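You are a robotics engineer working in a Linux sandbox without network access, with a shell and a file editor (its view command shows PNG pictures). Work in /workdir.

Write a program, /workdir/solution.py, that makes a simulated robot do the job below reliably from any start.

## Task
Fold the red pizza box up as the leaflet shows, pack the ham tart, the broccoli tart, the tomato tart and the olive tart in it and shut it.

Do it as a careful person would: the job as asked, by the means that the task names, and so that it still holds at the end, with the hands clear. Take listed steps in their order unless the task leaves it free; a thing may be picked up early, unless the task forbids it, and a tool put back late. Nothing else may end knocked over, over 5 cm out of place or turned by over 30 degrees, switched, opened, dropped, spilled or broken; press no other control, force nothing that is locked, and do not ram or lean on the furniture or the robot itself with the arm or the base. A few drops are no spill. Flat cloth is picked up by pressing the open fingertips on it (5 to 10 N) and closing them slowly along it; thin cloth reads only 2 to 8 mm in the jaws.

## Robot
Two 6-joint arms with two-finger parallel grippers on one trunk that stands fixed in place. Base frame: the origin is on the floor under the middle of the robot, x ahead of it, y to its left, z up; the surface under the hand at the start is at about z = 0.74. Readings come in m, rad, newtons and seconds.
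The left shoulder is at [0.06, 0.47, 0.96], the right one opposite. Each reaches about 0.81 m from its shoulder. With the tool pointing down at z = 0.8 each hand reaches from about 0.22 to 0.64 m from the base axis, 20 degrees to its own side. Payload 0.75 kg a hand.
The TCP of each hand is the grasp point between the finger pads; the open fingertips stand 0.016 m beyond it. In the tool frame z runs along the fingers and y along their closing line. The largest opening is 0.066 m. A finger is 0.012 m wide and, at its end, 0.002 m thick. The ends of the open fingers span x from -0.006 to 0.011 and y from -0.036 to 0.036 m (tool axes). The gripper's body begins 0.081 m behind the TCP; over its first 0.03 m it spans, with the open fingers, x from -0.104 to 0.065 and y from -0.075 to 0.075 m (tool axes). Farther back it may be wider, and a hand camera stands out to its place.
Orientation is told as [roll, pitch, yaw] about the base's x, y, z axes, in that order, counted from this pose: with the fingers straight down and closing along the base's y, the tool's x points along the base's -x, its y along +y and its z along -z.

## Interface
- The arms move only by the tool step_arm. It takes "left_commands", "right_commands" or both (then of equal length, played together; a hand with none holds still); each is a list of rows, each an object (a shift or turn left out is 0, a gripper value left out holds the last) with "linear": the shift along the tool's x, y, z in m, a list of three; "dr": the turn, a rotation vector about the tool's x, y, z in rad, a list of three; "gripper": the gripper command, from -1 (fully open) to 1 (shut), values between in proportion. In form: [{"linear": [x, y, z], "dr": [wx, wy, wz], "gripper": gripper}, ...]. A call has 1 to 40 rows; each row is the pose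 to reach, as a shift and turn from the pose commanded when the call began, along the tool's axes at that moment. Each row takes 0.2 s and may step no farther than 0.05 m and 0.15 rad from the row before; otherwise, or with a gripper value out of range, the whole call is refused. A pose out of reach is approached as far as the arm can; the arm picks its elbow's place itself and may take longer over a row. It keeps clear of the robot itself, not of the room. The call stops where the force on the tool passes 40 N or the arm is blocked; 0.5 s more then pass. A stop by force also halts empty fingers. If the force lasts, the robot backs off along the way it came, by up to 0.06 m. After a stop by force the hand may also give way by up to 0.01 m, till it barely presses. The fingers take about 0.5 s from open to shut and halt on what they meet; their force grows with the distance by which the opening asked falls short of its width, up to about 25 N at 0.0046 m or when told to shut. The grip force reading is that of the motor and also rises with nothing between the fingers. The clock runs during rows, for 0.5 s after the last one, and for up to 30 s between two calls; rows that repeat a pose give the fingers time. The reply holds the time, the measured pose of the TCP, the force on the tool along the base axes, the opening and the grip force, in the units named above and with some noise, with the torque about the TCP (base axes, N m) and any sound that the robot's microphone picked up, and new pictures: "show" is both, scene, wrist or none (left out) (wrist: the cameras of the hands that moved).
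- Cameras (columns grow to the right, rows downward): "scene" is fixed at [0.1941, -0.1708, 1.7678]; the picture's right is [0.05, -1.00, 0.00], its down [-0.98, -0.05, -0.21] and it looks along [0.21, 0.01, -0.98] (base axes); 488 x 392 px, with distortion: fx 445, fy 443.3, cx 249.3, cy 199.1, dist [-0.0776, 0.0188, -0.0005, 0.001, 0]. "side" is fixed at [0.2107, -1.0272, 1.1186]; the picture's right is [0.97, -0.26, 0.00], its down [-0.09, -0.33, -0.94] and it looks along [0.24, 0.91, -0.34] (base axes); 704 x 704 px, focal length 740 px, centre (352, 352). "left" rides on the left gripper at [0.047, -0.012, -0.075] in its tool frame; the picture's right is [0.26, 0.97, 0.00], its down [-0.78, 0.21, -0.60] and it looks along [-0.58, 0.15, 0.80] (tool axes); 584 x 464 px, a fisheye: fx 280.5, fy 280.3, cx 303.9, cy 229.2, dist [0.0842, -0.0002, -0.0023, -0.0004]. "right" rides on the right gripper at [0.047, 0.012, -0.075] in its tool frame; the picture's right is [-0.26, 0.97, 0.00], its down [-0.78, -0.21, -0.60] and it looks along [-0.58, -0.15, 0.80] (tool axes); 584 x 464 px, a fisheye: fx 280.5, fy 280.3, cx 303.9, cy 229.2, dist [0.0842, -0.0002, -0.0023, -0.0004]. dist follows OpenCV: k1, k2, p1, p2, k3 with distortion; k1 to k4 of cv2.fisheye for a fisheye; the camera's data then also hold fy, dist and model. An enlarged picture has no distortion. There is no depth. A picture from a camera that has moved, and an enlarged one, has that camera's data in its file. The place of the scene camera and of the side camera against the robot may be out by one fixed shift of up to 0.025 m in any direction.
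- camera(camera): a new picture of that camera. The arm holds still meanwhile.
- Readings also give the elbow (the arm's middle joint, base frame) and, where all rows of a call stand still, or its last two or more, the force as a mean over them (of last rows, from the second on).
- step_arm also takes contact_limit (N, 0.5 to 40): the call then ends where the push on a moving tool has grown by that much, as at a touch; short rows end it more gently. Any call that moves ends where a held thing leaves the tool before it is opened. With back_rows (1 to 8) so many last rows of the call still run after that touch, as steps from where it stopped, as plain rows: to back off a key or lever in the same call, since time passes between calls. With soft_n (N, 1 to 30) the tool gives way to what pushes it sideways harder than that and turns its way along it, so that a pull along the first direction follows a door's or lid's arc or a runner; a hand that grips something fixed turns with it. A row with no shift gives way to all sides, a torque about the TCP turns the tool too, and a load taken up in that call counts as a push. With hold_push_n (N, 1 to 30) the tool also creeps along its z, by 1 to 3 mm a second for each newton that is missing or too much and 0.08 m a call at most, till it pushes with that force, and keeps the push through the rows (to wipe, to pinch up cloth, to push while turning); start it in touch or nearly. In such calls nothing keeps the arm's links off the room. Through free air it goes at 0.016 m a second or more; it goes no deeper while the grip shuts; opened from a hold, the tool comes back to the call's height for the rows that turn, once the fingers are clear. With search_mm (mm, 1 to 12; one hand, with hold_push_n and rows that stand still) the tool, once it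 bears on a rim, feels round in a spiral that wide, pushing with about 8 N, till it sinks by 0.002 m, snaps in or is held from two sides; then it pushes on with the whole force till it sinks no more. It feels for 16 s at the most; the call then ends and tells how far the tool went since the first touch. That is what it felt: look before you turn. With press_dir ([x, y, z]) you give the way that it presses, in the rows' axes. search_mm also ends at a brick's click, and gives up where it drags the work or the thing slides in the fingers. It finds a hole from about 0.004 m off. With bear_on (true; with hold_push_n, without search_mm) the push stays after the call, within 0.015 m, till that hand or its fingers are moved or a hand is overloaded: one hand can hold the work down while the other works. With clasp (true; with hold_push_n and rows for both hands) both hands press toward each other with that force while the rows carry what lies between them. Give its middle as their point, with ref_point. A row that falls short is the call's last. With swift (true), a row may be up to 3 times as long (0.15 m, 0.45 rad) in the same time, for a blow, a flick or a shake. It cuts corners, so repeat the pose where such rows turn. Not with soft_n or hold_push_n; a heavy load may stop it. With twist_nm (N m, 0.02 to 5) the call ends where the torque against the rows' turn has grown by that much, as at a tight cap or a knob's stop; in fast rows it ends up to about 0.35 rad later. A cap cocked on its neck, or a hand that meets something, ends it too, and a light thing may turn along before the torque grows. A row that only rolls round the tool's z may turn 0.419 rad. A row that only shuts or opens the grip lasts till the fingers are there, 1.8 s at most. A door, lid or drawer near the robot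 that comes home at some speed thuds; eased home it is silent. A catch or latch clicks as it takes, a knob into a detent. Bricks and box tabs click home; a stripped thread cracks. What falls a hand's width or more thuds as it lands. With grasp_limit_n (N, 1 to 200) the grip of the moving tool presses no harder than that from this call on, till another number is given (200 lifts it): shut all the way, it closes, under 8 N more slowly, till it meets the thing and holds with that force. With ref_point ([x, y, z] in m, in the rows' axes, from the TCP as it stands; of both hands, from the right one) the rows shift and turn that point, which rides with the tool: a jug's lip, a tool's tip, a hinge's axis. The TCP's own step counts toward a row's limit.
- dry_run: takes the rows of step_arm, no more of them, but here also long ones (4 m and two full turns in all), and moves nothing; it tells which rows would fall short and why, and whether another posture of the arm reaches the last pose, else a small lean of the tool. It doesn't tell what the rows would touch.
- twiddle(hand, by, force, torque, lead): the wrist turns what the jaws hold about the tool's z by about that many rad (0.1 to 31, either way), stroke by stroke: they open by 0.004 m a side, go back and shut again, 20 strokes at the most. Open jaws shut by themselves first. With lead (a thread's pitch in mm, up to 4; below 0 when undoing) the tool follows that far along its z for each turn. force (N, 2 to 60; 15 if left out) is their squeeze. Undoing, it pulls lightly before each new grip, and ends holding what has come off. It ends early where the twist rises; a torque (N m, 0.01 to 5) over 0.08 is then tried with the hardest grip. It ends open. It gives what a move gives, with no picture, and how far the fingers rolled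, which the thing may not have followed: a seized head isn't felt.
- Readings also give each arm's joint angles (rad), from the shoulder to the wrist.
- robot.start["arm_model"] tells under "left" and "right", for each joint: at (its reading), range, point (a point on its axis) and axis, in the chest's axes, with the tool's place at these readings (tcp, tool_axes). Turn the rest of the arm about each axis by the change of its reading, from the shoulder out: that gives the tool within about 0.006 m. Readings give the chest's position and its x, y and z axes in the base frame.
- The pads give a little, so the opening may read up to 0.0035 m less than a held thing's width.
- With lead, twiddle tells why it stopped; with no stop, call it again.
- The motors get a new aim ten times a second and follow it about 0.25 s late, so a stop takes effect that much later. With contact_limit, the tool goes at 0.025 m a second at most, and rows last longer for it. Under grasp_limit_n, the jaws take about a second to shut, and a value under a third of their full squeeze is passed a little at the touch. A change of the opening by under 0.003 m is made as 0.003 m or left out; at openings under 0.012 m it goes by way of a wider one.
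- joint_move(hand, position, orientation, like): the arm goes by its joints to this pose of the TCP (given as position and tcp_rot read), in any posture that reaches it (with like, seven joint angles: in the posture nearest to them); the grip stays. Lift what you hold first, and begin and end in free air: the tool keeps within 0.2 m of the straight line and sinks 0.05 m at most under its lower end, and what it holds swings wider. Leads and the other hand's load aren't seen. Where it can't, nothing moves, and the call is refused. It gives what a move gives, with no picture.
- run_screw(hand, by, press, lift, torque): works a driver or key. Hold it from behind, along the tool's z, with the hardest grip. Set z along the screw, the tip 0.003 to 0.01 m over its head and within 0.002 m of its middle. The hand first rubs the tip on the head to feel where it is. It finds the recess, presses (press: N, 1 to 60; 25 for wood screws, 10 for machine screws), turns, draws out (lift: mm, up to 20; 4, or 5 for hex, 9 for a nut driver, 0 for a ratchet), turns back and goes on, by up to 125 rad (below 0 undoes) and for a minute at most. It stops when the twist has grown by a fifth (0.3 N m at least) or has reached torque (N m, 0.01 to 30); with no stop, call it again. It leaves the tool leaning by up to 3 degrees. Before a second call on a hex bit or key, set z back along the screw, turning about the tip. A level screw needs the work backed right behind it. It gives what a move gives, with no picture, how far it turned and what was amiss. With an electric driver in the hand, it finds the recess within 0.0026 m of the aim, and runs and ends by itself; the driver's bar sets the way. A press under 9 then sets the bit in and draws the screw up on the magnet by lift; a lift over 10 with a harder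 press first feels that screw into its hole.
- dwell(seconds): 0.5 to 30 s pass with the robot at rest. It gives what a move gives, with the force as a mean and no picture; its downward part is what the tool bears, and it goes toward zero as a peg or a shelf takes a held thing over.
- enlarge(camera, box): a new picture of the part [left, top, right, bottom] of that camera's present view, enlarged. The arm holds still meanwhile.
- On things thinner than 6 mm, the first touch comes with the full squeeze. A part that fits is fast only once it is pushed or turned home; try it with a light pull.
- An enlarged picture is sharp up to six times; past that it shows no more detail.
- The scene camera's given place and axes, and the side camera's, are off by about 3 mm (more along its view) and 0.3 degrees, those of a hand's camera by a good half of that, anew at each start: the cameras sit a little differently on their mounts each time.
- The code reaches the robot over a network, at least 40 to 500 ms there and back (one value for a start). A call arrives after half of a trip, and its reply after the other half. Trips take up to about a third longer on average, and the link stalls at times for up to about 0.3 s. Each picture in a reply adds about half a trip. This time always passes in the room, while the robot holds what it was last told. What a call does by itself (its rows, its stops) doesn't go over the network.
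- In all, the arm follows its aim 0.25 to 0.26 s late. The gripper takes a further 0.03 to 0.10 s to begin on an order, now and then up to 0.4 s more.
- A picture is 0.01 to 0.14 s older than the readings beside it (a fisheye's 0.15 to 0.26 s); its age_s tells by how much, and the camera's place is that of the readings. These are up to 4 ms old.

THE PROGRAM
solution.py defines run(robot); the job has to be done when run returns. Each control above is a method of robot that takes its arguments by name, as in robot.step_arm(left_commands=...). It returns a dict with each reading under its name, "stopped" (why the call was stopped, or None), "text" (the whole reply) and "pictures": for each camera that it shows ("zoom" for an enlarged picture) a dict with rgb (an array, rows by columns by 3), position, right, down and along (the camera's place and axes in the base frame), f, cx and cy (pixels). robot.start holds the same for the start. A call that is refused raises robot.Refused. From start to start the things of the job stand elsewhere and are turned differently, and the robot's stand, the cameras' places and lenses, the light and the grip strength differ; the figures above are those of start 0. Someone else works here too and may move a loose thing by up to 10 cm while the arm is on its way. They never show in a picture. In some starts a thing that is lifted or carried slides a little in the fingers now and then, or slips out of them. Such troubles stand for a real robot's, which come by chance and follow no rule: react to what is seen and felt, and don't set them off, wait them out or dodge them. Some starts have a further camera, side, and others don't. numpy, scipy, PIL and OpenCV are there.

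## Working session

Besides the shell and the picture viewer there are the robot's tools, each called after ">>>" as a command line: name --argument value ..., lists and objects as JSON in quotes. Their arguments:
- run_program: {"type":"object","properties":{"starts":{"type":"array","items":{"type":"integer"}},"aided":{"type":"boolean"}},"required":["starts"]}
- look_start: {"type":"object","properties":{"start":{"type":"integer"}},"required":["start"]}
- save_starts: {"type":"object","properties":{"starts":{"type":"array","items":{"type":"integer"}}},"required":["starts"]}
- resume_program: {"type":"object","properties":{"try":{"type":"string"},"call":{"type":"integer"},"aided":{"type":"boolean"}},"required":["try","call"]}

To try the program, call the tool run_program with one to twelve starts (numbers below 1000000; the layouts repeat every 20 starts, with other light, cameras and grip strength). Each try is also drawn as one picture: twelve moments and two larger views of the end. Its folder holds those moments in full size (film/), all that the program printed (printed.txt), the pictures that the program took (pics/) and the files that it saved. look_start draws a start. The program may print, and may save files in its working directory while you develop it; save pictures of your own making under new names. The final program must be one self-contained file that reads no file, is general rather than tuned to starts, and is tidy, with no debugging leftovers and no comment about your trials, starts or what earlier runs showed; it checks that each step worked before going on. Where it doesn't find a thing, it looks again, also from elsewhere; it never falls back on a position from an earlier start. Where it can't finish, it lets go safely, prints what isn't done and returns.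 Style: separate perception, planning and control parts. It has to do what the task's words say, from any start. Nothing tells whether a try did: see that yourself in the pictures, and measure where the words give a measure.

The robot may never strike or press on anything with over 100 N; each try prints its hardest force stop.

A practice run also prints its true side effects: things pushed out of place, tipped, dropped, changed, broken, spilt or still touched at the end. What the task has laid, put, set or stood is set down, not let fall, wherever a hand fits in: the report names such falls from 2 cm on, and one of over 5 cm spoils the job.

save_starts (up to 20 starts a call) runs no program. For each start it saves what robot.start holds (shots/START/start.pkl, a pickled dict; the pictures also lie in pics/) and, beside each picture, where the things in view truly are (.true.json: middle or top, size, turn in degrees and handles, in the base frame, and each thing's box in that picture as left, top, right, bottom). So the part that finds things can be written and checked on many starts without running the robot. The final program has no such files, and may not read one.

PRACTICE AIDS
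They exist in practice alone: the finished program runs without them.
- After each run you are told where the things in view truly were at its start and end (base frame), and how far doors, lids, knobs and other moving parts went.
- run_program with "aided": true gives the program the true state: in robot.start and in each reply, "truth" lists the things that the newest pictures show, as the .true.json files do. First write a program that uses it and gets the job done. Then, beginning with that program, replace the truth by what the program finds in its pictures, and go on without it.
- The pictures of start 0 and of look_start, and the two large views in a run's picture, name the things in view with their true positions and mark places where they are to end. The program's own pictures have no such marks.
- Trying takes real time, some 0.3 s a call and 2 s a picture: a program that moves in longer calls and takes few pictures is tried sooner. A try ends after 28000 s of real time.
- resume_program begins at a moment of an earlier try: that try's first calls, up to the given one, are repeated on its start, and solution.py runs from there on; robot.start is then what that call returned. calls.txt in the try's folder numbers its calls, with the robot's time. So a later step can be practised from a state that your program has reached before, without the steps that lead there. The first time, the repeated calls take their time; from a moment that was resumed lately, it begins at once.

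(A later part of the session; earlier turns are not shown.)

```bash
cd /workdir && cat dev/a_geo.py dev/b_box.py dev/e_plan.py
```

```text
from copy import copy
from dataclasses import dataclass, field, replace

import cv2
import numpy as np
from scipy.ndimage import map_coordinates
from scipy.optimize import least_squares
from scipy.spatial.transform import Rotation

# ---------------------------------------------------------------------------
# Geometry
# ---------------------------------------------------------------------------

MM = 0.001
X, Y, Z = np.eye(3)
rad, deg = np.radians, np.degrees
TOOL_DOWN = np.diag([-1.0, 1.0, -1.0])
OPEN = 66 * MM


def vec(*values):
    return np.array(values, float)


def unit(v):
    return v / np.linalg.norm(v)


def rot(rotvec):
    return Rotation.from_rotvec(rotvec).as_matrix()


def rotvec(matrix):
    return Rotation.from_matrix(matrix).as_rotvec()


def rot_x(a):
    c, s = np.cos(a), np.sin(a)
    return np.array([[1, 0, 0], [0, c, -s], [0, s, c]])


def rot_y(a):
    c, s = np.cos(a), np.sin(a)
    return np.array([[c, 0, s], [0, 1, 0], [-s, 0, c]])


def rot_z(a):
    c, s = np.cos(a), np.sin(a)
    return np.array([[c, -s, 0], [s, c, 0], [0, 0, 1]])


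def wrap(angle):
    return (angle + np.pi) % (2 * np.pi) - np.pi


def tool_axes(along, closing):
    """Tool orientation with the fingers along one direction, closing along another."""
    z = unit(along)
    y = unit(closing - z * (closing @ z))
    return np.stack([np.cross(y, z), y, z], axis=1)


class Failure(Exception):
    """A step of the job could not be done."""


@dataclass
class Way:
    """A true tool pose, with the opening asked and the force and torque to exert there."""

    p: np.ndarray
    R: np.ndarray
    width: float = OPEN
    force: np.ndarray = field(default_factory=lambda: np.zeros(3))
    torque: np.ndarray = field(default_factory=lambda: np.zeros(3))

    def toward(self, other, t):
        def mix(a, b):
            return a + (b - a) * t

        R = self.R @ rot(rotvec(self.R.T @ other.R) * t)
        return Way(mix(self.p, other.p), R, mix(self.width, other.width),
                   mix(self.force, other.force), mix(self.torque, other.torque))

    def shifted(self, by, **changes):
        return replace(self, p=self.p + by, **changes)


class Kinematics:
    """Joint angles to tool pose and back, for one arm."""

    UPPER, OFFSET, FORE, HAND = 0.3, 0.06, 0.3, 0.2
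    LOW = vec(-3.054, -1.815, 0.035, -3.054, -1.8326, -3.054)
    HIGH = vec(3.054, 1.2217, 3.1067, 3.054, 2.199, 3.054)
    FLANGE = np.array([[0, 0, 1], [0, 1, 0], [-1, 0, 0.0]])

    def __init__(self, side):
        left = side == "left"
        self.shoulder = vec(0.06, 0.47 if left else -0.47, 0.96)
        self.sign = vec(-1, 1, 1, -1, 1, -1) if left else np.ones(6)

    def chain(self, q):
        """Tool position and axes, then each joint's axis and a point on it."""
        q = q * self.sign
        waist = rot_z(q[0])
        upper = waist @ rot_y(q[1])
        fore = upper @ rot_y(q[2] - np.pi / 2)
        rolled = fore @ rot_x(q[3])
        hand = rolled @ rot_y(q[4]) @ rot_x(q[5])
        elbow = self.shoulder + upper @ vec(self.OFFSET, 0, self.UPPER)
        wrist = elbow + fore[:, 0] * self.FORE
        axes = np.array([Z, waist[:, 1], waist[:, 1], fore[:, 0], rolled[:, 1], hand[:, 0]])
        points = np.array([self.shoulder, self.shoulder, elbow, wrist, wrist, wrist])
        return wrist + hand[:, 0] * self.HAND, hand @ self.FLANGE, axes * self.sign[:, None], points

    def forward(self, q):
        return self.chain(q)[:2]

    def inverse(self, p, R):
        """Joint angles with the elbow up and the wrist bent down, or None if too far."""
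        w = p - R[:, 2] * self.HAND - self.shoulder
        reach, span = np.hypot(w[0], w[1]), np.linalg.norm(w)
        a, b = np.hypot(self.OFFSET, self.UPPER), self.FORE
        if not 0.1 < span < a + b:
            return None
        bend = np.arctan2(self.OFFSET, self.UPPER)
        q0 = np.arctan2(w[1], w[0])
        q1 = np.arctan2(reach, w[2]) - np.arccos((a * a + span * span - b * b) / (2 * a * span)) - bend
        q2 = np.pi - np.arccos((a * a + b * b - span * span) / (2 * a * b)) + bend
        m = (rot_z(q0) @ rot_y(q1 + q2 - np.pi / 2)).T @ R @ self.FLANGE.T
        q3 = np.arctan2(m[1, 0], -m[2, 0])
        q4 = np.arccos(np.clip(m[0, 0], -1, 1))
        q5 = np.arctan2(m[0, 1], m[0, 2])
        return vec(q0, q1, q2, q3, q4, q5) * self.sign

    def margin(self, q):
        """How far (rad) a posture is from the joints' ends and from a straight wrist or elbow."""
        if q is None:
            return -1.0
        q = q * self.sign
        return min((q - self.LOW).min(), (self.HIGH - q).min(), q[4] - 0.2, q[2] - 0.35)


# ---------------------------------------------------------------------------
# The box: its die-cut shape, and where its panels are once creases are bent
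# ---------------------------------------------------------------------------

TABLE = 0.74
CARD = 3 * MM


@dataclass
class Panel:
    """A panel of the flat blank: x toward the left side, y toward the front wall."""

    parent: str
    hinge: np.ndarray
    out: np.ndarray
    corners: np.ndarray

    @property
    def length(self):
        return ((self.corners - self.hinge) @ self.out).max()

    def depth(self, points):
        """How far points of the blank's plane lie inside the (convex) panel."""
        a = self.corners[:, :2]
        side = np.roll(a, -1, axis=0) - a
        inward = np.stack([-side[:, 1], side[:, 0]], axis=1) / np.linalg.norm(side, axis=1)[:, None]
        return (points[:, :2] @ inward.T - (a * inward).sum(1)).min(1)


def die_cut():
    panels = {}

    def add(name, parent, hinge, out, corners):
        corners = np.array([(*c, 0) for c in corners]) * MM
        if np.cross(corners[1] - corners[0], corners[2] - corners[1])[2] < 0:
            corners = corners[::-1]
        panels[name] = Panel(parent, vec(*hinge, 0) * MM, vec(*out, 0), corners)

    def strip(name, parent, y0, x0, y1, x1):
        add(name, parent, (0, y0), (0, np.sign(y1 - y0)), [(x0, y0), (x1, y1), (-x1, y1), (-x0, y0)])

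    strip("base", "", -91.6, 86.5, 91.6, 86.5)
    strip("front wall", "base", 91.6, 88, 144.7, 88)
    strip("wall top", "front wall", 144.7, 84.4, 151.5, 84.4)
    strip("inner wall", "wall top", 151.5, 84.4, 202.6, 81.2)
    strip("back wall", "base", -91.6, 88, -145, 88)
    strip("lid", "back wall", -145, 82, -317.5, 82)
    strip("flap", "lid", -317.5, 76, -361.5, 65.5)
    side = [(86.5, -88.3), (139.7, -88.3), (139.7, 88.3), (86.5, 88.3)]
    ear = [(90.1, 88.3), (137.8, 88.3), (137.8, 128.1), (127.9, 148.3), (90.1, 148.3)]
    wing = [(82, -151), (91, -152.5), (103, -160), (115, -177), (126.5, -200), (126.5, -293), (82, -310)]
    for hand, sx in (("left", 1), ("right", -1)):
        add(f"{hand} side", "base", (sx * 86.5, 0), (sx, 0), [(sx * x, y) for x, y in side])
        add(f"{hand} wing", "lid", (sx * 82, -246), (sx, 0), [(sx * x, y) for x, y in wing])
        for end, sy in (("front", 1), ("back", -1)):
            add(f"{hand} {end} ear", f"{hand} side", (sx * 114, sy * 88.3), (0, sy),
                [(sx * x, sy * y) for x, y in ear])
    return panels


PANELS = die_cut()
NAMES = list(PANELS)
TAB_SPAN, SLOT_SPAN = (32 * MM, 65 * MM), (83.1 * MM, 87.7 * MM)


def cut_edges(step=4 * MM):
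    """Points along the blank's cut edges, their outward normals and their panels' numbers."""
    rows = []

    def add(name, a, b):
        length = np.linalg.norm(b - a)
        normal = np.cross((b - a) / length, Z)
        for s in np.arange(3 * MM, length - 2.5 * MM, step):
            point = a + (b - a) * s / length
            tab = name == "inner wall" and normal[1] > 0.9 and \
                TAB_SPAN[0] - 3 * MM < abs(point[0]) < TAB_SPAN[1] + 3 * MM
            beyond = (point + normal * 0.5 * MM)[None]
            joined = any(other != name and p.depth(beyond)[0] > 0 for other, p in PANELS.items())
            if not tab and not joined:
                rows.append((point, normal, NAMES.index(name)))

    for name, panel in PANELS.items():
        for a, b in zip(panel.corners, np.roll(panel.corners, -1, axis=0)):
            add(name, a, b)
    for low, high in (TAB_SPAN, (-TAB_SPAN[1], -TAB_SPAN[0])):
        add("base", vec(high, SLOT_SPAN[0], 0), vec(low, SLOT_SPAN[0], 0))
        add("base", vec(low, SLOT_SPAN[1], 0), vec(high, SLOT_SPAN[1], 0))
    return [np.array(column) for column in zip(*rows)]


EDGE_POINTS, EDGE_NORMALS, EDGE_PANELS = cut_edges()


def carried_by(name):
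    """The panel and all that hang on it."""
    return [name] + [n for child, p in PANELS.items() if p.parent == name for n in carried_by(child)]


@dataclass
class Box:
    """Where the middle of the base lies (on its underside), and each crease's angle."""

    p: np.ndarray
    heading: float
    angles: dict = field(default_factory=lambda: dict.fromkeys(NAMES[1:], 0.0))

    @property
    def R(self):
        return rot_z(self.heading)

    def at(self, x, y, z=0.0):
        return self.p + self.R @ vec(x, y, z)

    def bent(self, **angles):
        return replace(self, angles={**self.angles, **angles})

    def frames(self):
        """For each panel, the shift and turn that take it from the flat blank to its place."""
        frames = {"base": (self.p + Z * CARD / 2, self.R)}
        for name in NAMES[1:]:
            panel = PANELS[name]
            p, R = frames[panel.parent]
            a = self.angles[name]
            bent = R @ (rot_x(a * panel.out[1]) if panel.out[1] else rot_y(-a * panel.out[0]))
            frames[name] = (p + (R - bent) @ panel.hinge, bent)
        return [np.array(column) for column in zip(*frames.values())]

    def place(self, points, panels):
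        """World positions of points of the flat blank that lie on the numbered panels."""
        p, R = self.frames()
        return p[panels] + np.einsum("nij,nj->ni", R[panels], points)

    def point(self, name, x, y, z=0.0):
        return self.place(vec(x, y, z)[None], [NAMES.index(name)])[0]

    def outlines(self):
        return [p + panel.corners @ R.T for p, R, panel in zip(*self.frames(), PANELS.values())]

    def hides(self, eye, points, panels):
        """Which points are hidden from the eye by another panel."""
        hidden = np.zeros(len(points), bool)
        for number, (p, R, panel) in enumerate(zip(*self.frames(), PANELS.values())):
            start, ends = (eye - p) @ R, (points - p) @ R
            behind = (ends[:, 2] * np.sign(start[2]) < 0) & (panels != number)
            t = start[2] / np.where(behind, start[2] - ends[:, 2], 1.0)
            hidden |= behind & (panel.depth(start + (ends - start) * t[:, None]) > -2.5 * MM)
        return hidden


# ---------------------------------------------------------------------------
# Planning
# ---------------------------------------------------------------------------

TIP, TIP_X, TIP_HALF, TIP_THICK = 16 * MM, 2 * MM, 5.5 * MM, 1.6 * MM
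FINGER_LEAN = rad(7)
PRESS, PUSH = 20.0, 14.0
HOVER = TABLE + 85 * MM


def hand_axes(yaw, lean_x=0.0, lean_y=0.0):
    """Fingers down, turned by yaw; then the fingertips swung toward the base's x and y."""
    return rot_y(-lean_x) @ rot_x(lean_y) @ rot_z(yaw) @ TOOL_DOWN


def finger_points(width):
    """Points along the edges and faces of both fingers, in the tool's axes."""
    tip = np.array([(-5.5, 0, 0), (0, 0, 0), (5.5, 0, 0), (5.5, 2, 0), (0, 2, 0), (-5.5, 2, 0)]) * MM
    root = np.array([(-20, 8.6, -70), (0, 8.6, -70), (20, 8.6, -70), (30, 30, -70), (0, 36, -70), (-30, 30, -70)]) * MM
    t = np.linspace(0, 1, 20)[:, None, None]
    finger = (tip + (root - tip) * t).reshape(-1, 3) + vec(TIP_X, width / 2, TIP)
    return np.concatenate([finger, finger * (1, -1, 1)])


def clearance(box, names, way):
    """How near the fingers pass to these panels as they come straight down to a pose."""
    points = way.p + finger_points(way.width) @ way.R.T
    points = (points + np.arange(0, 60, 3)[:, None, None] * MM * Z).reshape(-1, 3)
    nearest = np.inf
    for name, p, R in zip(NAMES, *box.frames()):
        if name in names:
            flat = (points - p) @ R
            beside, off = np.maximum(-PANELS[name].depth(flat), 0), np.maximum(np.abs(flat[:, 2]) - CARD / 2, 0)
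            nearest = min(nearest, np.hypot(beside, off).min())
    return nearest


def calibration_ways(side, box):
    """Hand poses that show the flat blank from varied postures."""
    middle = box.at(0, -80 * MM)[1]
    front = box.at(0, 200 * MM)[1]
    if side == "right":
        table = [(0.40, middle + 0.16, 0.17, 0, 0, 0), (0.46, middle + 0.10, 0.12, -80, 8, 25),
                 (0.46, middle - 0.02, 0.13, -100, -25, 0), (0.44, middle - 0.13, 0.12, -60, 0, -28),
                 (0.34, middle - 0.10, 0.19, 10, -15, 0), (0.33, middle - 0.02, 0.12, 70, -25, -10),
                 (0.35, middle + 0.09, 0.12, 90, 0, 28), (0.42, middle + 0.12, 0.13, 30, -20, -15)]
    else:
        near = max(front + 0.08, 0.0)
        table = [(0.33, near + 0.04, 0.24, -30, 0, -25), (0.40, near + 0.02, 0.16, -90, 10, -30),
                 (0.30, near - 0.02, 0.14, -130, 0, -20), (0.28, near - 0.05, 0.15, -60, 20, -35),
                 (0.38, near + 0.02, 0.20, 0, -15, -35), (0.30, near + 0.03, 0.26, -100, 0, -10)]
    return [Way(vec(x, y, TABLE + z), hand_axes(*rad(angles))) for x, y, z, *angles in table]


@dataclass
class Stance:
    """One fingertip stands on the card and holds it down while the other finger works.

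    The hand is posed about that anchor: the working finger lies toward out,
    roll leans the hand away from it, and pitch leans it across that line.
    """

    anchor: np.ndarray
    out: np.ndarray
    sign: int = 1
    pitch: float = 0.0

    def axes(self, roll=0.0, yaw=0.0):
        out = rot_z(yaw) @ self.out
        along, closing = out * np.sin(roll) - Z * np.cos(roll), out * np.cos(roll) + Z * np.sin(roll)
        return tool_axes(along, closing * self.sign) @ rot_y(self.pitch * self.sign)

    def foot(self, R, width):
        """From the TCP to the anchor finger's place on the card."""
        corners = [R @ vec(TIP_X + x, -self.sign * (width / 2 + y), TIP)
                   for x in (-TIP_HALF, TIP_HALF) for y in (0, TIP_THICK)]
        return vec(*(R @ vec(TIP_X, -self.sign * (width / 2 + TIP_THICK), TIP))[:2], min(c[2] for c in corners))

    def way(self, width, roll=0.0, yaw=0.0, height=0.0, squeeze=0.0, press=0.0, pull=0.0):
        R = self.axes(roll, yaw)
        foot = self.foot(R, width)
        force = -Z * press - rot_z(yaw) @ self.out * pull
        return Way(self.anchor + Z * height - foot, R, max(width - squeeze, 0.0), force, np.cross(foot, force))

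    def as_felt(self, arm):
        """The same stance about the place where the anchor finger now is."""
        p, R = arm.pose()
        return replace(self, anchor=p + self.foot(R, arm.width))


@dataclass
class Flap:
    """A panel to bend up off the table, in the plane across its crease."""

    name: str
    creases: tuple
    spots: tuple
    deepest: float
    top_roll: float = rad(35)
    lead: float = rad(60)
    away: float = 0.0

    def angle(self, box):
        return sum(box.angles[name] for name in self.creases)

    def bent(self, box, angle):
        """The box with the flap at this angle; of two creases, the one that has given way gives more."""
        weaker = max(self.creases[::-1], key=box.angles.get)
        return box.bent(**{weaker: box.angles[weaker] + angle - self.angle(box)})

    def stance(self, box, inset, spot, sign, pitch):
        panel = PANELS[self.creases[0]]
        flat = panel.hinge - panel.out * (inset + TIP_THICK) + np.abs(np.cross(Z, panel.out)) * spot
        return Stance(box.at(flat[0], flat[1], CARD), box.R @ panel.out, sign, pitch)

    def section(self, box):
        """Points on the flap's two faces: (outward, up) from the floor at its crease."""
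        first = PANELS[self.creases[0]]
        names = [name for name in carried_by(self.creases[0]) if PANELS[name].out @ first.out > 0.5]
        flat = [(PANELS[name].hinge + first.out * s + Z * z, NAMES.index(name)) for name in names
                for s in np.linspace(0, PANELS[name].length, 50) for z in (-CARD / 2, CARD / 2)]
        points = box.place(*map(np.array, zip(*flat))) - box.at(*first.hinge[:2], CARD)
        return points @ np.stack([box.R @ first.out, Z], axis=1)

    def opening(self, box, inset, roll):
        """The opening at which the working finger touches the flap."""
        points = self.section(box) + (inset, 0)
        across, up = points @ vec(np.cos(roll), np.sin(roll)), points @ vec(-np.sin(roll), np.cos(roll))
        return (across - np.maximum(up, 0) * np.tan(FINGER_LEAN))[up > -1.5 * MM].max()

    def widest_inset(self, box, gap):
        """How far inside the crease the anchor can stand with the flap between the open fingers."""
        return max(OPEN - gap - self.opening(box, 0.0, 0.0), 4.5 * MM)

    def highest_peak(self, inset):
        """Past a moderate angle the fingertip pushes near the crease, and needs a deep inset for leverage."""
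        return rad(125) if inset < 0.65 * self.deepest else np.inf


FLAPS = {flap.name: flap for flap in (
    Flap("left side", ("left side",), (0, -0.03, 0.03, -0.06, 0.06), 45 * MM),
    Flap("right side", ("right side",), (0, -0.03, 0.03, -0.06, 0.06), 45 * MM),
    Flap("inner wall", ("wall top", "inner wall"), (0, -0.018, 0.018), 46 * MM),
    Flap("front wall", ("front wall",), (0,), 20 * MM, rad(45), rad(45), rad(12)),
    Flap("left wing", ("left wing",), (0, -0.033, 0.033), 42 * MM),
    Flap("right wing", ("right wing",), (0, -0.033, 0.033), 42 * MM),
    Flap("flap", ("flap",), (0, -0.025, 0.025, -0.05, 0.05), 42 * MM))}


def strain(arm, ways):
    """How ill a path suits the arm: 0 with room in all joints, over 100 if out of reach."""
    margin = arm.margin(ways)
    if margin < 0:
        return 100 - margin
    return 30 * max(0.0, 0.15 - margin) + 0.05 * abs(arm.joints(ways[0])[5] - arm.q[5])


def best_stance(arm, flap, box):
    """The most upright stance from which the arm can roll that far with room in its joints."""
    def cost(choice):
        stances = [flap.stance(box, inset, *choice) for inset in (5 * MM, flap.deepest)]
        ways = [s.way(50 * MM, r) for s in stances for r in np.linspace(0, flap.top_roll, 4)]
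        return strain(arm, ways + [stances[0].way(OPEN, height=0.08)]) + 3 * abs(choice[2]) + 4 * abs(choice[0])

    choices = [(spot, sign, rad(pitch)) for spot in flap.spots for sign in (1, -1)
               for pitch in (0, 8, -8, 15, -15, 22, -22)]
    best = min(choices, key=cost)
    return best, cost(best)


def overfold_path(flap, box, stance, inset, peak):
    """Poses that squeeze and roll a raised flap from one angle to another; and those that let it back."""
    bend, back, start = [], [], flap.angle(box)
    for angle in np.linspace(start, peak, 2 + int((peak - start) / rad(5))):
        roll = np.clip(angle - flap.lead, 0, flap.top_roll)
        width = min(flap.opening(flap.bent(box, angle), inset, roll), OPEN)
        load = np.clip((angle - start) / rad(40), 0, 1)
        over = np.clip((angle - rad(105)) / rad(35), 0, 1)
        way = stance.way(width, roll, squeeze=3 * MM * load, press=PRESS - 6 * over, pull=5 * load)
        push = -Z * PUSH * over
        tip = way.R @ vec(TIP_X, stance.sign * width / 2, TIP)
        bend.append(replace(way, force=way.force + push, torque=way.torque + np.cross(tip, push)))
        back.append(stance.way(min(width + 3 * MM, OPEN), roll, press=8))
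    return bend, back[::-1][1::2]


EAR_ROLL, EAR_RADIUS = rad(5), 44 * MM


def ear_sweep(box, name, sign, peak, room=10 * MM):
    """Plan a pinch that sweeps an ear of an upright side round toward the anchor finger.

    The anchor stands on the floor where the ear is to get to: at the peak angle,
    or as far round as the opening allows. The working fingertip circles the crease.
    Returns the stance, the angle to be reached and the hand's (opening, yaw) on the way.
    """
    panel, angle = PANELS[name], box.angles[name]
    turning = np.cross(panel.out, -X * np.sign(panel.hinge[0]))[2]
    crease = box.at(PANELS[panel.parent].hinge[0], panel.hinge[1], CARD)

    def ray(a):
        return box.R @ rot_z(turning * a) @ panel.out

    for reached in np.arange(min(peak, angle + rad(100)), angle, -rad(4)):
        bearing = reached + rad(2)
        anchor, out = crease + ray(bearing) * EAR_RADIUS, ray(bearing - np.pi / 2)
        pitch = np.interp(reached, rad((100, 140)), rad((10, -12)))
        stance, steps = Stance(anchor - out * TIP_THICK, out, sign, turning * pitch), []
        for gap in rad(np.arange(4, 150, 3)):
            longest = EAR_RADIUS * np.cos(gap) + np.sqrt(OPEN ** 2 - (EAR_RADIUS * np.sin(gap)) ** 2)
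            span = crease + ray(bearing - gap) * min(EAR_RADIUS, longest) - anchor
            width, yaw = np.linalg.norm(span), np.arctan2(np.cross(out, span)[2], out @ span)
            steps.insert(0, (width, yaw))
            if bearing - gap < angle and clearance(box, (name,), stance.way(width, EAR_ROLL, yaw)) > room:
                return stance, reached, steps
    raise Failure(f"there is no room for the fingers at the {name}")


def straighten_path(box, sign, bend):
    """Close on the leaning front wall, so that the inner finger's face opens the inner wall to this bend."""
    out, hook = box.R @ Y, FLAPS["inner wall"]

    def way(t, spare):
        bent = hook.bent(box, hook.angle(box) + (bend - hook.angle(box)) * t)
        bent = bent.bent(**{"front wall": box.angles["front wall"] + rad(20) * t})
        foot = bent.point("front wall", 0, PANELS["front wall"].hinge[1] + 22 * MM, CARD / 2)
        edge = bent.point("inner wall", 0, PANELS["inner wall"].corners[:, 1].max(), CARD / 2) - foot
        fold = bent.point("wall top", *PANELS["inner wall"].hinge[:2], -CARD / 2) - foot
        R = Stance(foot, out, sign).axes(np.arctan2(-edge @ out, edge[2]) - FINGER_LEAN)
        width = fold @ R[:, 1] * sign + fold @ R[:, 2] * np.tan(FINGER_LEAN) + MM
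        return Way(foot - R @ vec(TIP_X, -sign * width / 2, TIP), R, min(width + spare, OPEN), -Z * 2 * t)

    around = way(0, OPEN)
    return ([around.shifted(-around.R[:, 2] * 85 * MM), around, way(0, 0.0)],
            [way(t, -4 * MM) for t in np.linspace(0.1, 1, 10)],
            [way(t, 6 * MM) for t in (0.8, 0.6)] + [way(0.5, OPEN), way(0.5, OPEN).shifted(-way(0.5, OPEN).R[:, 2] * 85 * MM)])


def lock_path(box, sign, lap=18 * MM, drag=0 * MM):
    """One finger tips the inner wall over, which draws the front wall upright; then both close on the two.

    It starts with the finger's back on the wall's edge, and goes a little farther in
    than the walls need, so that friction helps.
    """
    crease, out, hook = box.at(0, PANELS["front wall"].hinge[1]), box.R @ Y, FLAPS["inner wall"]
    end = PANELS["inner wall"].corners[:, 1].max()

    def way(tip, roll=0.0, width=OPEN, press=0.0, squeeze=0.0):
        R = Stance(crease, out, sign).axes(rad(roll))
        return Way(tip - R @ vec(TIP_X, -sign * width / 2, TIP), R, max(width - squeeze, 0.0), -Z * press)

    def spot(front, top, inner):
        bent = box.bent(**{"front wall": rad(front), "wall top": rad(top), "inner wall": rad(inner)})
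        return bent.point("inner wall", 0, end - lap, -CARD / 2) - out * drag

    edge = box.point("inner wall", 0, end, -CARD / 2) + lap * (out * np.cos(rad(30)) - Z * np.sin(rad(30)))
    over = [way(edge + Z * 14 * MM, 35), way(edge + Z * 2 * MM, 35), way(spot(66, 10, 72), 32, press=3),
            way(spot(80, 14, 80), 22, press=5), way(spot(90, 16, 88), 10, press=6), way(spot(90, 16, 104), 0, press=8)]
    wall = crease + out * (CARD / 2 - drag)
    tips = [spot(90, 18, 116), spot(90, 22, 130), wall - out * 14 * MM + Z * 20 * MM]
    down = [way(tip, 0, (wall - tip) @ out, 8, 3 * MM) for tip in tips]
    return over + down + [way(wall - out * 10 * MM + Z * 13 * MM, 0, 10 * MM, 8, OPEN)]


def wall_grip(box, name, sign, width, height=0.0):
    """The fingers astride the middle of an upright wall."""
    panel = PANELS[name]
    middle = box.point(name, *(panel.hinge + panel.out * 25 * MM))
    return Way(middle + Z * (TIP + height), tool_axes(-Z, box.R @ panel.out * sign), width)


def extent(box):
    """The least and the greatest x and y of the box."""
    corners = np.concatenate(box.outlines())[:, :2]
    return corners.min(0), corners.max(0)


def slide_path(box, x, y, heading, limit):
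    """Places of the box on its way to a new one, held back where it would pass the limit in x or y."""
    places = []
    for t in np.linspace(0, 1, 13)[1:]:
        moved = replace(box, p=box.p + (vec(x, y, box.p[2]) - box.p) * t, heading=box.heading + wrap(heading - box.heading) * t)
        places.append(replace(moved, p=moved.p - vec(*np.maximum(extent(moved)[1] - limit, 0), 0)))
    return places
```

```bash
cd /workdir
cat dev/f_ctl.py dev/g_job.py dev/x_dev.py dev/e14.py dev/e15.py; cat mk
```

```text
# ---------------------------------------------------------------------------
# Control
# ---------------------------------------------------------------------------


class Arm:
    """Turns true tool poses into commands, allowing for soft, sticky, offset joints."""

    STIFFNESS = vec(165, 245, 420, 50, 115, 15)
    FRICTION = vec(0.7, 4.5, 5.0, 2.5, 2.5, 2.5) * 0.001
    LOAD_FRICTION = vec(0, 28, 0, 0, 0, 0) * 0.001
    WEIGHT = 15.0
    SAG = vec(0, 49, 25, 70, 25, 0) * 0.001

    def __init__(self, side, reply):
        self.side = side
        self.kin = Kinematics(side)
        self.offset, self.shift, self.seat = np.zeros(6), np.zeros(3), np.zeros(6)
        self.bias, self.lean = np.zeros(6), np.zeros(6)
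        self.read(reply)
        view = View(reply["pictures"][side])
        self.mount = (self.read_R.T @ (view.p - self.read_p), self.read_R.T @ view.R)
        self.goal = Way(*self.pose(), self.width)
        self.restart()
        self.adrift = True

    def read(self, reply):
        side = self.side
        self.read_p = np.array(reply[side + "_position"])
        self.read_R = Rotation.from_euler("xyz", reply[side + "_tcp_rot"]).as_matrix() @ TOOL_DOWN
        self.width = reply[side + "_width"]
        self.grip_force = reply[side + "_grip_force"]
        self.force = np.array(reply[side + "_contact_force"])
        q = self.kin.inverse(self.read_p, self.read_R)
        self.q = np.delete(reply[side + "_joint angles"], 2) if q is None else q

    def restart(self):
        """Take the measured pose as the commanded one, as the robot does after a stop."""
        self.command = (self.read_p, self.read_R)
        self.goal = Way(*self.pose(), self.goal.width)
        self.lean[:] = 0

    def pose(self, q=None):
        """Where the tool truly is at these (or the present) joint readings."""
        p, R = self.kin.forward((self.q if q is None else q) + self.offset)
        return p + self.shift, R

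    def camera(self, q=None):
        p, R = self.pose(q)
        return p + R @ (self.mount[0] + self.seat[:3]), R @ rot(self.seat[3:]) @ self.mount[1]

    def view(self, picture):
        view = View(picture)
        view.mask_hand(self.read_p, self.read_R, self.width)
        view.p, view.R = self.camera()
        view.pivot = self.pose()[0]
        return view

    def joints(self, way):
        q = self.kin.inverse(way.p - self.shift, way.R)
        return None if q is None else q - self.offset

    def margin(self, ways):
        return min(self.kin.margin(self.joints(way)) for way in ways)

    def aim(self, way):
        """The pose to command so that the tool comes to rest at the way point."""
        q, before = self.joints(way), self.joints(self.goal)
        if q is None:
            raise Failure(f"the {self.side} hand can't reach that far")
        if before is not None:
            self.lean = np.clip(self.lean + (q - before) / 0.002, -1, 1)
            self.bias *= np.exp(-np.abs(q - before).max() / 0.3)
        self.goal = way
        p, R, axes, points = self.kin.chain(q)
        lever = np.cross(axes, p - 0.1 * R[:, 2] - points)[:, 2]
        borne = max(0.0, 1 + way.force[2] / self.WEIGHT)
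        friction = self.lean * (self.FRICTION + self.LOAD_FRICTION * np.abs(lever) * borne)
        load = (np.cross(axes, p - points) @ way.force + axes @ way.torque) / self.STIFFNESS
        return self.kin.forward(q + self.bias + friction + self.SAG * lever + load)

    def learn_error(self):
        """Fold what is left of the position error into the next commands."""
        error = self.joints(self.goal) - self.q
        off = np.abs(error) > 0.0008
        self.bias = np.clip(self.bias + error * off, -0.03, 0.03)
        self.lean = np.where(off, np.sign(error), self.lean)

    def error(self):
        return np.linalg.norm(self.pose()[0] - self.goal.p)


class Rig:
    """The robot: plays paths on its arms and takes pictures."""

    ROW_SHIFT, ROW_TURN, ROWS = 0.048, 0.145, 40

    def __init__(self, robot):
        self.robot = robot
        self.reply = robot.start
        self.arms = {side: Arm(side, robot.start) for side in ("left", "right")}
        self.left, self.right = self.arms["left"], self.arms["right"]

    def note(self, reply):
        if "left_position" in reply:
            self.reply = reply
            for arm in self.arms.values():
                arm.read(reply)
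        return reply

    def anchor(self, arm):
        """Make the commanded pose known exactly; only in free air."""
        p, R = arm.aim(Way(*arm.pose(), arm.goal.width))
        angles = Rotation.from_matrix(R @ TOOL_DOWN).as_euler("xyz")
        self.note(self.robot.joint_move(hand=arm.side, position=p.tolist(), orientation=angles.tolist()))
        arm.command, arm.adrift = (p, R), False

    def play(self, paths, speed=0.03, turn=0.1, hold=1, **options):
        """Move arms through their way points (speed in m, turn in rad a row); True unless stopped."""
        rows = {arm: self._rows(arm, ways, speed, turn) for arm, ways in paths.items()}
        count = max(len(r) for r in rows.values()) + hold
        for r in rows.values():
            r += [r[-1]] * (count - len(r))
        for first in range(0, count, self.ROWS):
            calls = {}
            for arm, r in rows.items():
                part, (p0, R0) = r[first:first + self.ROWS], arm.command
                calls[arm.side + "_commands"] = [
                    {"linear": (R0.T @ (w.p - p0)).tolist(), "dr": rotvec(R0.T @ w.R).tolist(),
                     "gripper": float(np.clip(1 - 2 * w.width / OPEN, -1, 1))} for w in part]
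                arm.command = (part[-1].p, part[-1].R)
            reply = self.note(self.robot.step_arm(**calls, **options))
            for arm in rows:
                arm.adrift |= f"{arm.side} hand out of reach" in reply["text"]
                if reply["stopped"]:
                    arm.restart()
            if reply["stopped"]:
                return False
        return True

    def _rows(self, arm, ways, speed, turn):
        def steps(a, b, shift, angle):
            need = max(np.linalg.norm(b.p - a.p) / shift, np.linalg.norm(rotvec(a.R.T @ b.R)) / angle)
            count = max(1, int(np.ceil(need - 1e-6)))
            return [a.toward(b, (i + 1) / count) for i in range(count)]

        rows, last = [], Way(*arm.command, arm.goal.width)
        for way in ways:
            for step in steps(arm.goal, way, speed, turn):
                row = Way(*arm.aim(step), step.width)
                rows += steps(last, row, self.ROW_SHIFT, self.ROW_TURN)
                last = row
        return rows

    def move(self, arm, ways, **options):
        return self.play({arm: ways}, **options)

    def travel(self, arm, way, height, **options):
        """Go to a pose by way of a safe height, turning the wrist as its joints allow."""
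        if arm.adrift:
            self.anchor(arm)
        start = replace(arm.goal, force=np.zeros(3), torque=np.zeros(3))
        ends = [w.shifted(Z * max(0.0, height - w.p[2])) for w in (start, way)]
        q0, q1 = (arm.joints(w) for w in ends)
        if q0 is None or q1 is None:
            raise Failure(f"the {arm.side} hand can't reach that far")
        count = 1 + int(np.abs(q1 - q0).max() / 0.3)
        ways = ends[:1]
        for t in np.arange(1, count + 1) / count:
            ways.append(replace(ends[0].toward(ends[1], t), R=arm.pose(q0 + (q1 - q0) * t)[1]))
        return self.move(arm, ways + [way], speed=0.035, turn=0.13, **options)

    def picture(self, arm):
        """What the resting hand's camera sees."""
        return arm.view(self.note(self.robot.camera(camera=arm.side))["pictures"][arm.side])

    def settle(self, arm, tolerance=0.8 * MM, tries=3):
        """Trim a free hand onto its goal."""
        for _ in range(tries):
            if arm.error() < tolerance:
                break
            arm.learn_error()
            self.move(arm, [arm.goal], hold=2)


# ---------------------------------------------------------------------------
# The job
# ---------------------------------------------------------------------------

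ELASTIC, KEPT = rad(15.5), 0.63


class Job:
    def __init__(self, rig):
        self.rig = rig
        self.left, self.right = rig.left, rig.right
        self.box = None

    # -- looking ------------------------------------------------------------

    def find_blank(self):
        view = View(self.rig.reply["pictures"]["scene"])
        guess = search_box(view, Box(vec(0.4, -0.1, TABLE), 0.0), rad(np.arange(-180, 180, 4)), 0.5)
        self.box = fit_box(view, guess, (6, 4, 3, 2)).box

    def calibrate_arm(self, arm):
        rig, shots = self.rig, []
        for way in calibration_ways(arm.side, self.box):
            if arm.margin([way]) < 0.05:
                continue
            rig.travel(arm, way, TABLE + 0.12)
            view = rig.picture(arm)
            guess = search_box(view, self.box, self.box.heading + rad(np.arange(-10, 11, 2)), 0.08)
            seen = fit_box(view, guess, (20, 12, 8, 5, 3, 2), slack=8)
            if len(seen.edges) > 60 and seen.share > 0.5:
                shots.append(Shot(arm.q, view, seen.edges))
        self.box, error = calibrate(arm, shots, self.box, arm is self.left)
        arm.goal = Way(*arm.pose())
        self.limit = extent(self.box)[1]
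        self.log("cal", arm.side, [len(s.edges) for s in shots], error, deg(arm.offset), arm.shift * 1000, arm.seat[:3] * 1000)

    def look(self, creases=(), low=0.0, high=0.0):
        """Update the box from the right hand's camera; these creases may be anywhere in a range."""
        view = self.rig.picture(self.right)
        box = self.box
        if creases:
            still = [name for name in NAMES if name not in carried_by(creases[0])]
            seen = fit_box(view, box, (20, 12, 6, 3), names=still)
            if seen.share < 0.5:
                guess = search_box(view, box, box.heading + rad(np.arange(-45, 46, 3)), 0.1)
                seen = fit_box(view, guess, (20, 12, 6, 3), names=still)
            box = seen.box
            box = scan_creases(view, box, creases, low, high)
        seen = fit_box(view, box, (5, 3, 2) if creases else (20, 12, 6, 3, 2), loose=creases)
        self.box = seen.box
        self.saw(view, seen, creases)

    # -- folding ------------------------------------------------------------

    def stand(self, stance, width, roll=0.0, yaw=0.0, slant=0.0):
        """Set the anchor finger down and press; returns the stance as it turned out."""
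        rig, arm = self.rig, self.right
        high, low = (stance.way(width, roll, yaw, height=h).shifted(stance.out * h * slant) for h in (75 * MM, 8 * MM))
        rig.travel(arm, high, high.p[2], hold=0)
        rig.move(arm, [low], speed=0.014)
        rig.settle(arm)
        rig.move(arm, [stance.way(width, roll, yaw), stance.way(width, roll, yaw, press=10)], speed=0.003)
        felt = stance.as_felt(arm)
        sunk = Z * (felt.anchor - stance.anchor)[2]
        arm.goal = arm.goal.shifted(sunk)
        return replace(stance, anchor=stance.anchor + sunk)

    def step_off(self, stance, width, roll=0.0, yaw=0.0):
        return [stance.way(width, roll, yaw, height=6 * MM), stance.way(width, roll / 2, yaw, height=40 * MM),
                stance.way(OPEN, 0, yaw, height=85 * MM)]

    def lift_flap(self, flap, choice, top_roll=rad(35), grip=10.0, pull=5.0, turn=0.05, press=24.0):
        """Pinch a low flap by its edge and roll the hand, so that friction takes the edge along."""
        rig, arm = self.rig, self.right
        inset = min(flap.widest_inset(self.box, 2.5 * MM), 16 * MM)
        first = rad(-2.3)
        width = min(flap.opening(self.box, inset, first), OPEN)
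        wide = min(width + 4 * MM, OPEN)
        stance = self.stand(flap.stance(self.box, inset, *choice), wide, first)
        rig.move(arm, [stance.way(wide, first, press=press), stance.way(width, first, squeeze=9 * MM, press=press)],
                 hold=2, grasp_limit_n=grip)
        held = arm.width
        ways, roll = [], first
        while roll < top_roll:
            roll = min(top_roll, roll + min(turn, 0.006 * (1 + len(ways))))
            span = held - inset * (1 - np.cos(roll)) - (inset * np.sin(roll)) ** 2 / (2 * (width - inset))
            ways.append(stance.way(span, roll, squeeze=9 * MM, press=press, pull=pull))
        rig.move(arm, ways, turn=0.14, hold=0)
        self.log("lift w", width * 1000, held * 1000, arm.width * 1000, self.true(flap.creases))
        stance, held = stance.as_felt(arm), arm.width
        rig.move(arm, [stance.way(held, top_roll, squeeze=-3 * MM, press=8), stance.way(held + 3 * MM, top_roll)]
                 + self.step_off(stance, wide, top_roll), speed=0.012, grasp_limit_n=200)

    def survey(self, flap, choice, low=None):
        """Look down on a flap, whose angle is known or else is no less than low."""
        way = flap.stance(self.box, 20 * MM, *choice[:2], 0.0).way(OPEN, height=170 * MM)
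        self.rig.travel(self.right, way, HOVER + TIP)
        count = len(flap.creases)
        if low is None:
            self.look()
        else:
            self.look(flap.creases, low / count, rad(110) / count)

    def overfold_flap(self, flap, choice, peak):
        """Squeeze a raised flap upright and roll it on over to the peak angle."""
        rig, arm = self.rig, self.right
        inset = min(flap.widest_inset(self.box, 3 * MM), flap.deepest)
        final, peak = peak <= flap.highest_peak(inset), min(peak, flap.highest_peak(inset))
        stance = self.stand(flap.stance(self.box, inset, *choice), OPEN, slant=np.tan(FINGER_LEAN))
        bend, back = overfold_path(flap, self.box, stance, inset, peak)
        for part in np.array_split(bend, self.parts):
            rig.move(arm, list(part), speed=0.004, turn=0.05, hold=0, grasp_limit_n=200)
            moved = stance.as_felt(arm).anchor - stance.anchor
            self.log("over", inset * 1000, deg(peak), "w", arm.goal.width * 1000, arm.width * 1000, arm.grip_force, "a", stance.out @ moved * 1000, moved[2] * 1000, "F", arm.force[2], self.true(flap.creases + self.also), self.where())
        if final:
            rig.note(rig.robot.dwell(seconds=20))
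            self.log("dwelt", self.true(flap.creases))
        back = [way for way in back if way.R[:, 2] @ stance.out > np.sin(flap.away)]
        off = [stance.way(OPEN, flap.away, height=h).shifted(-stance.out * h * np.tan(flap.away)) for h in (6 * MM, 90 * MM)]
        rig.move(arm, back + off, speed=0.012)
        return peak

    def fold_flap(self, name, rest, peak):
        """Bend a flap until it stays at the given angle by itself."""
        flap, rig, arm = FLAPS[name], self.rig, self.right
        count = len(flap.creases)
        choice, _ = best_stance(arm, flap, self.box)
        self.log("==", name, choice[0], choice[1], deg(choice[2]))
        self.survey(flap, choice)
        for _ in range(10):
            angle = flap.angle(self.box)
            if angle > rest - rad(3):
                return
            if angle < rad(30):
                self.lift_flap(flap, choice)
                self.survey(flap, choice, angle - rad(4))
            else:
                tried = self.overfold_flap(flap, choice, peak)
                self.survey(flap, choice, angle - rad(4))
                if tried == peak:
                    peak += min(rest - flap.angle(self.box), rad(8))
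        raise Failure(f"the {name} won't stay folded")

    def slide_box(self, name, x, y, heading):
        """Take an upright wall by its faces and slide the box to a new place."""
        rig, arm = self.rig, self.right
        places = [self.box] + slide_path(self.box, x, y, heading, self.limit)
        sign = min((1, -1), key=lambda s: strain(arm, [wall_grip(b, name, s, 0.0) for b in places]))
        above = wall_grip(self.box, name, sign, 30 * MM, 55 * MM)
        rig.travel(arm, above, HOVER + TIP, hold=0)
        rig.move(arm, [wall_grip(self.box, name, sign, 30 * MM)], speed=0.014)
        rig.settle(arm)
        rig.move(arm, [wall_grip(self.box, name, sign, 0.0)], hold=3, grasp_limit_n=20)
        self.log("held", arm.width * 1000, arm.grip_force)
        rig.move(arm, [wall_grip(b, name, sign, 0.0, 1.5 * MM) for b in places], speed=0.01, turn=0.04)
        self.box = places[-1]
        rig.move(arm, [replace(arm.goal, width=30 * MM)], hold=2, grasp_limit_n=200)
        rig.move(arm, [wall_grip(self.box, name, sign, 30 * MM, 55 * MM)], hold=0)

    def fold_ear(self, name, rest):
        """Turn an ear of an upright side in until it stays at the given angle."""
        rig, arm = self.rig, self.right
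        peak = rad(142)

        def cost(sign):
            stance, _, steps = ear_sweep(self.box, name, sign, peak)
            return strain(arm, [stance.way(width, EAR_ROLL, yaw) for width, yaw in steps])

        self.log("==", name)
        self.survey_ear(name, min((1, -1), key=cost))
        for _ in range(4):
            angle = self.box.angles[name]
            if angle > rest - rad(10):
                return
            sign = min((1, -1), key=cost)
            stance, reached, steps = ear_sweep(self.box, name, sign, peak)
            stance = self.stand(stance, steps[0][0], EAR_ROLL, steps[0][1])
            path = [stance.way(width, EAR_ROLL, yaw, squeeze=2 * MM, press=24) for width, yaw in steps]
            marks = [self.true([name, PANELS[name].parent])]
            rig.move(arm, path[::2] + path[-1:], speed=0.006, turn=0.12, hold=0)
            marks.append(self.true([name, PANELS[name].parent]))
            if reached > rad(130):
                rig.note(rig.robot.dwell(seconds=15))
                marks.append(self.true([name, PANELS[name].parent]))
            self.log("ear", deg(reached), arm.width * 1000, (stance.as_felt(arm).anchor - stance.anchor) * 1000, arm.force[2], *marks)
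            back = steps[::-1][:1 + int((reached - KEPT * (reached - ELASTIC)) / rad(3)) + 4]
            rig.move(arm, [stance.way(width, EAR_ROLL, yaw, press=12) for width, yaw in back[2::3]]
                     + [stance.way(back[-1][0], EAR_ROLL, back[-1][1], height=h) for h in (6 * MM, 75 * MM)], speed=0.012)
            self.survey_ear(name, sign, angle - rad(4))

    def survey_ear(self, name, sign, low=None):
        panel = PANELS[name]
        spot = self.box.at(0.6 * PANELS[panel.parent].hinge[0], panel.hinge[1] * 0.6, CARD)
        self.rig.travel(self.right, Stance(spot, self.box.R @ panel.out, sign).way(OPEN, height=170 * MM), HOVER + TIP)
        if low is None:
            self.look()
        else:
            self.look((name,), low, rad(120))


import pickle,base64,zlib
np.set_printoptions(precision=1, suppress=True, linewidth=160)
class Counted:
    def __init__(s,robot,n=0): s.r=robot; s.n=n; s.start=robot.start; s.Refused=robot.Refused; s.truth={}; s.t=0
    def __getattr__(s,k):
        def f(**a):
            r=getattr(s.r,k)(**a); s.n+=1; s.t=r.get('time',s.t)
            for t in r.get('truth') or []: s.truth[t['name'].replace('red pizza box ','').replace('lid wing','wing').replace('lid flap','flap')]=dict(t,n=s.n)
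            ex=[l for l in r['text'].split('\n') if l and not l.startswith(('time:','left_','right_','chest','right joints','left joints','stops so far'))]
            if r.get('stopped') or any('sound' in l or 'short' in l or 'click' in l for l in ex): print('   !!',s.n,str(ex)[:200])
            return r
        return f
def fmt(x): return f'{x:.1f}' if isinstance(x,(float,np.floating)) else str(x)
class Dev(Job):
    parts=1; also=(); dwell=0; cheat=1
    def where(s):
        t=s.rig.robot.truth.get('red pizza box'); return np.array(t['centre'][:2])*1000 if t else ''
    def resync(s,call,**angles):
        s.rig.robot.n=call
        for a in (s.left,s.right): a.read(s.rig.reply); a.restart(); a.adrift=True
        s.box=s.box.bent(**{k.replace('_',' '):rad(v) for k,v in angles.items()})
    def log(s,*a): print(*map(fmt,a))
    def true(s,names):
        R=s.rig.robot; return 'T'+'+'.join(f"{R.truth[n]['now']:.0f}" if n in R.truth and R.truth[n]['n']==R.n else '?' for n in names)
    def all(s):
        R=s.rig.robot; print('   all',' '.join(f"{''.join(w[0] for w in n.split())}:{R.truth[n]['now']:.0f}" for n in NAMES[1:] if n in R.truth and R.truth[n]['n']==R.n and abs(R.truth[n]['now'])>1))
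    def saw(s,view,seen,creases):
        R=s.rig.robot; t=R.truth.get('red pizza box'); b=seen.box
        print(f"  saw#{R.n} n{len(seen.edges)} {seen.share:.2f}",b.p[:2]*1000,f"z{(b.p[2]-TABLE)*1000:.1f} h{deg(b.heading):.1f}",'+'.join(f'{deg(b.angles[n]):.0f}' for n in creases),s.true(creases) if creases else '')
        bad={n:rad(t['now']) for n,t in R.truth.items() if n in b.angles and t['n']==R.n and abs(t['now']-deg(b.angles[n]))>(4 if n in creases else 5)}
        if bad:
            print('   CHEAT' if s.cheat else '   WRONG',' '.join(f"{''.join(w[0] for w in n.split())}:{deg(b.angles[n]):.0f}>{deg(a):.0f}" for n,a in bad.items()))
            if s.cheat: s.box=b.bent(**bad)
        pickle.dump((view.p,view.R,view.pivot,np.packbits(view.clear),b.p,b.heading,b.angles,{n:t['now'] for n,t in R.truth.items() if 'now' in t and t['n']==R.n},int(view.rgb.sum())),open(f'look{R.n:03d}.pkl','wb'))
    def zoom(s,P,half,c='side'):
        v=s.cams[c]; x,y=v.project(np.array(P)); H,W=v.lens['hw']; a=half*v.lens['f']/np.linalg.norm(P-v.p); b=a*H/W
        return s.rig.robot.enlarge(camera=c,box=[int(max(0,x-a)),int(max(0,y-b)),int(min(W,x+a)),int(min(H,y+b))])
    def save(s,name):
        R=s.rig.robot; s.rig.robot=None; rp=s.rig.reply; s.rig.reply=None
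        pickle.dump((R.n,s.__dict__),open(f'ck_{name}.pkl','wb')); s.rig.robot=R; s.rig.reply=rp; print(f'## {name} call {R.n} t {R.t:.0f}')
def begin(robot):
    import sys,types
    m=sys.modules['sol']=types.ModuleType('sol')
    for k,c in list(globals().items()):
        if isinstance(c,type) and c.__module__==__name__: c.__module__='sol'; setattr(m,k,c)
    if 'STATE' in globals():
        n,d=pickle.loads(zlib.decompress(base64.b64decode(STATE)))
        j=Dev.__new__(Dev); j.__dict__=d; j.rig.robot=Counted(robot,n); j.rig.reply=robot.start; return j
    j=Dev(Rig(Counted(robot))); j.cams={}
    for c in ('side','scene'):
        if c in robot.start['pictures']:
            v=View(robot.start['pictures'][c]); v.lens={k:x for k,x in v.lens.items() if k!='rgb'}; v.lens['hw']=v.rgb.shape[:2]; v.rgb=v.log=v.red=v.clear=None; j.cams[c]=v
    return j
def run(robot):
    j=begin(robot); rig,arm=j.rig,j.right
    N=['front wall','wall top','inner wall']
    path=lock_path(j.box,1)
    rig.travel(arm,path[0],TABLE+.14); rig.settle(arm); rig.move(arm,[path[1]],speed=.01)
    for w in path[2:]:
        rig.move(arm,[w],speed=.004,hold=1)
        j.log((arm.pose()[0]-w.p)*1000,arm.width*1000,arm.grip_force,arm.force,j.true(N+['left side','left front ear']),j.where())
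    rig.picture(arm); j.save('sq')
    for k in (3,6):
        rig.move(arm,[replace(w.shifted(-Z*k*MM),force=-Z*15)],speed=.002,hold=2)
        j.log((arm.pose()[0]-w.p)*1000,arm.width*1000,arm.grip_force,arm.force,j.true(N+['left side','left front ear']))
    j.zoom(j.box.at(0,.07,.04),.12); rig.note(rig.robot.dwell(seconds=20)); j.log(j.true(N))
    rig.move(arm,[replace(w,width=.03),replace(w,width=.066),replace(w,width=.066).shifted(Z*.08)]); rig.picture(arm); j.log(j.true(N+['left side','left front ear']),j.where())
    st=Stance(j.box.at(0,-.02,CARD),j.box.R@Y,1)
    st=j.stand(st,0.)
    for d in (0,-.01,-.02):
        rig.move(arm,[st.way(0.,press=15).shifted(Y*d)],speed=.004); j.log('drag',(st.as_felt(arm).anchor-st.anchor)*1000,arm.force,j.where())
    rig.move(arm,[st.way(0.,height=.1)])
def run(robot):
    j=begin(robot); rig,arm=j.rig,j.right; name='left front ear'
    j.survey_ear(name,1)
    stance,reached,steps=ear_sweep(j.box,name,1,rad(152))
    stance=j.stand(stance,steps[0][0],EAR_ROLL,steps[0][1])
    path=[stance.way(w,EAR_ROLL,y,squeeze=2*MM,press=24) for w,y in steps]
    P=j.box.at(.07,.09,.035)
    for part in (path[:1],path[1:8],path[8:15],path[15:29]):
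        rig.move(arm,list(part),speed=.005,hold=0); j.log(j.true([name,'left side']))
        j.zoom(P,.075); rig.picture(arm)
#!/bin/bash
# ./mk exp.py [runs/NNN/ck_name.pkl]
cd /workdir; cat dev/[a-w]_*.py dev/x_dev.py dev/$1 > solution.py
if [ -n "$2" ]; then python3 -c "
import base64,zlib,sys
print('STATE='+repr(base64.b64encode(zlib.compress(open('$2','rb').read())).decode()))" >> solution.py; fi
python3 -m py_compile solution.py
```

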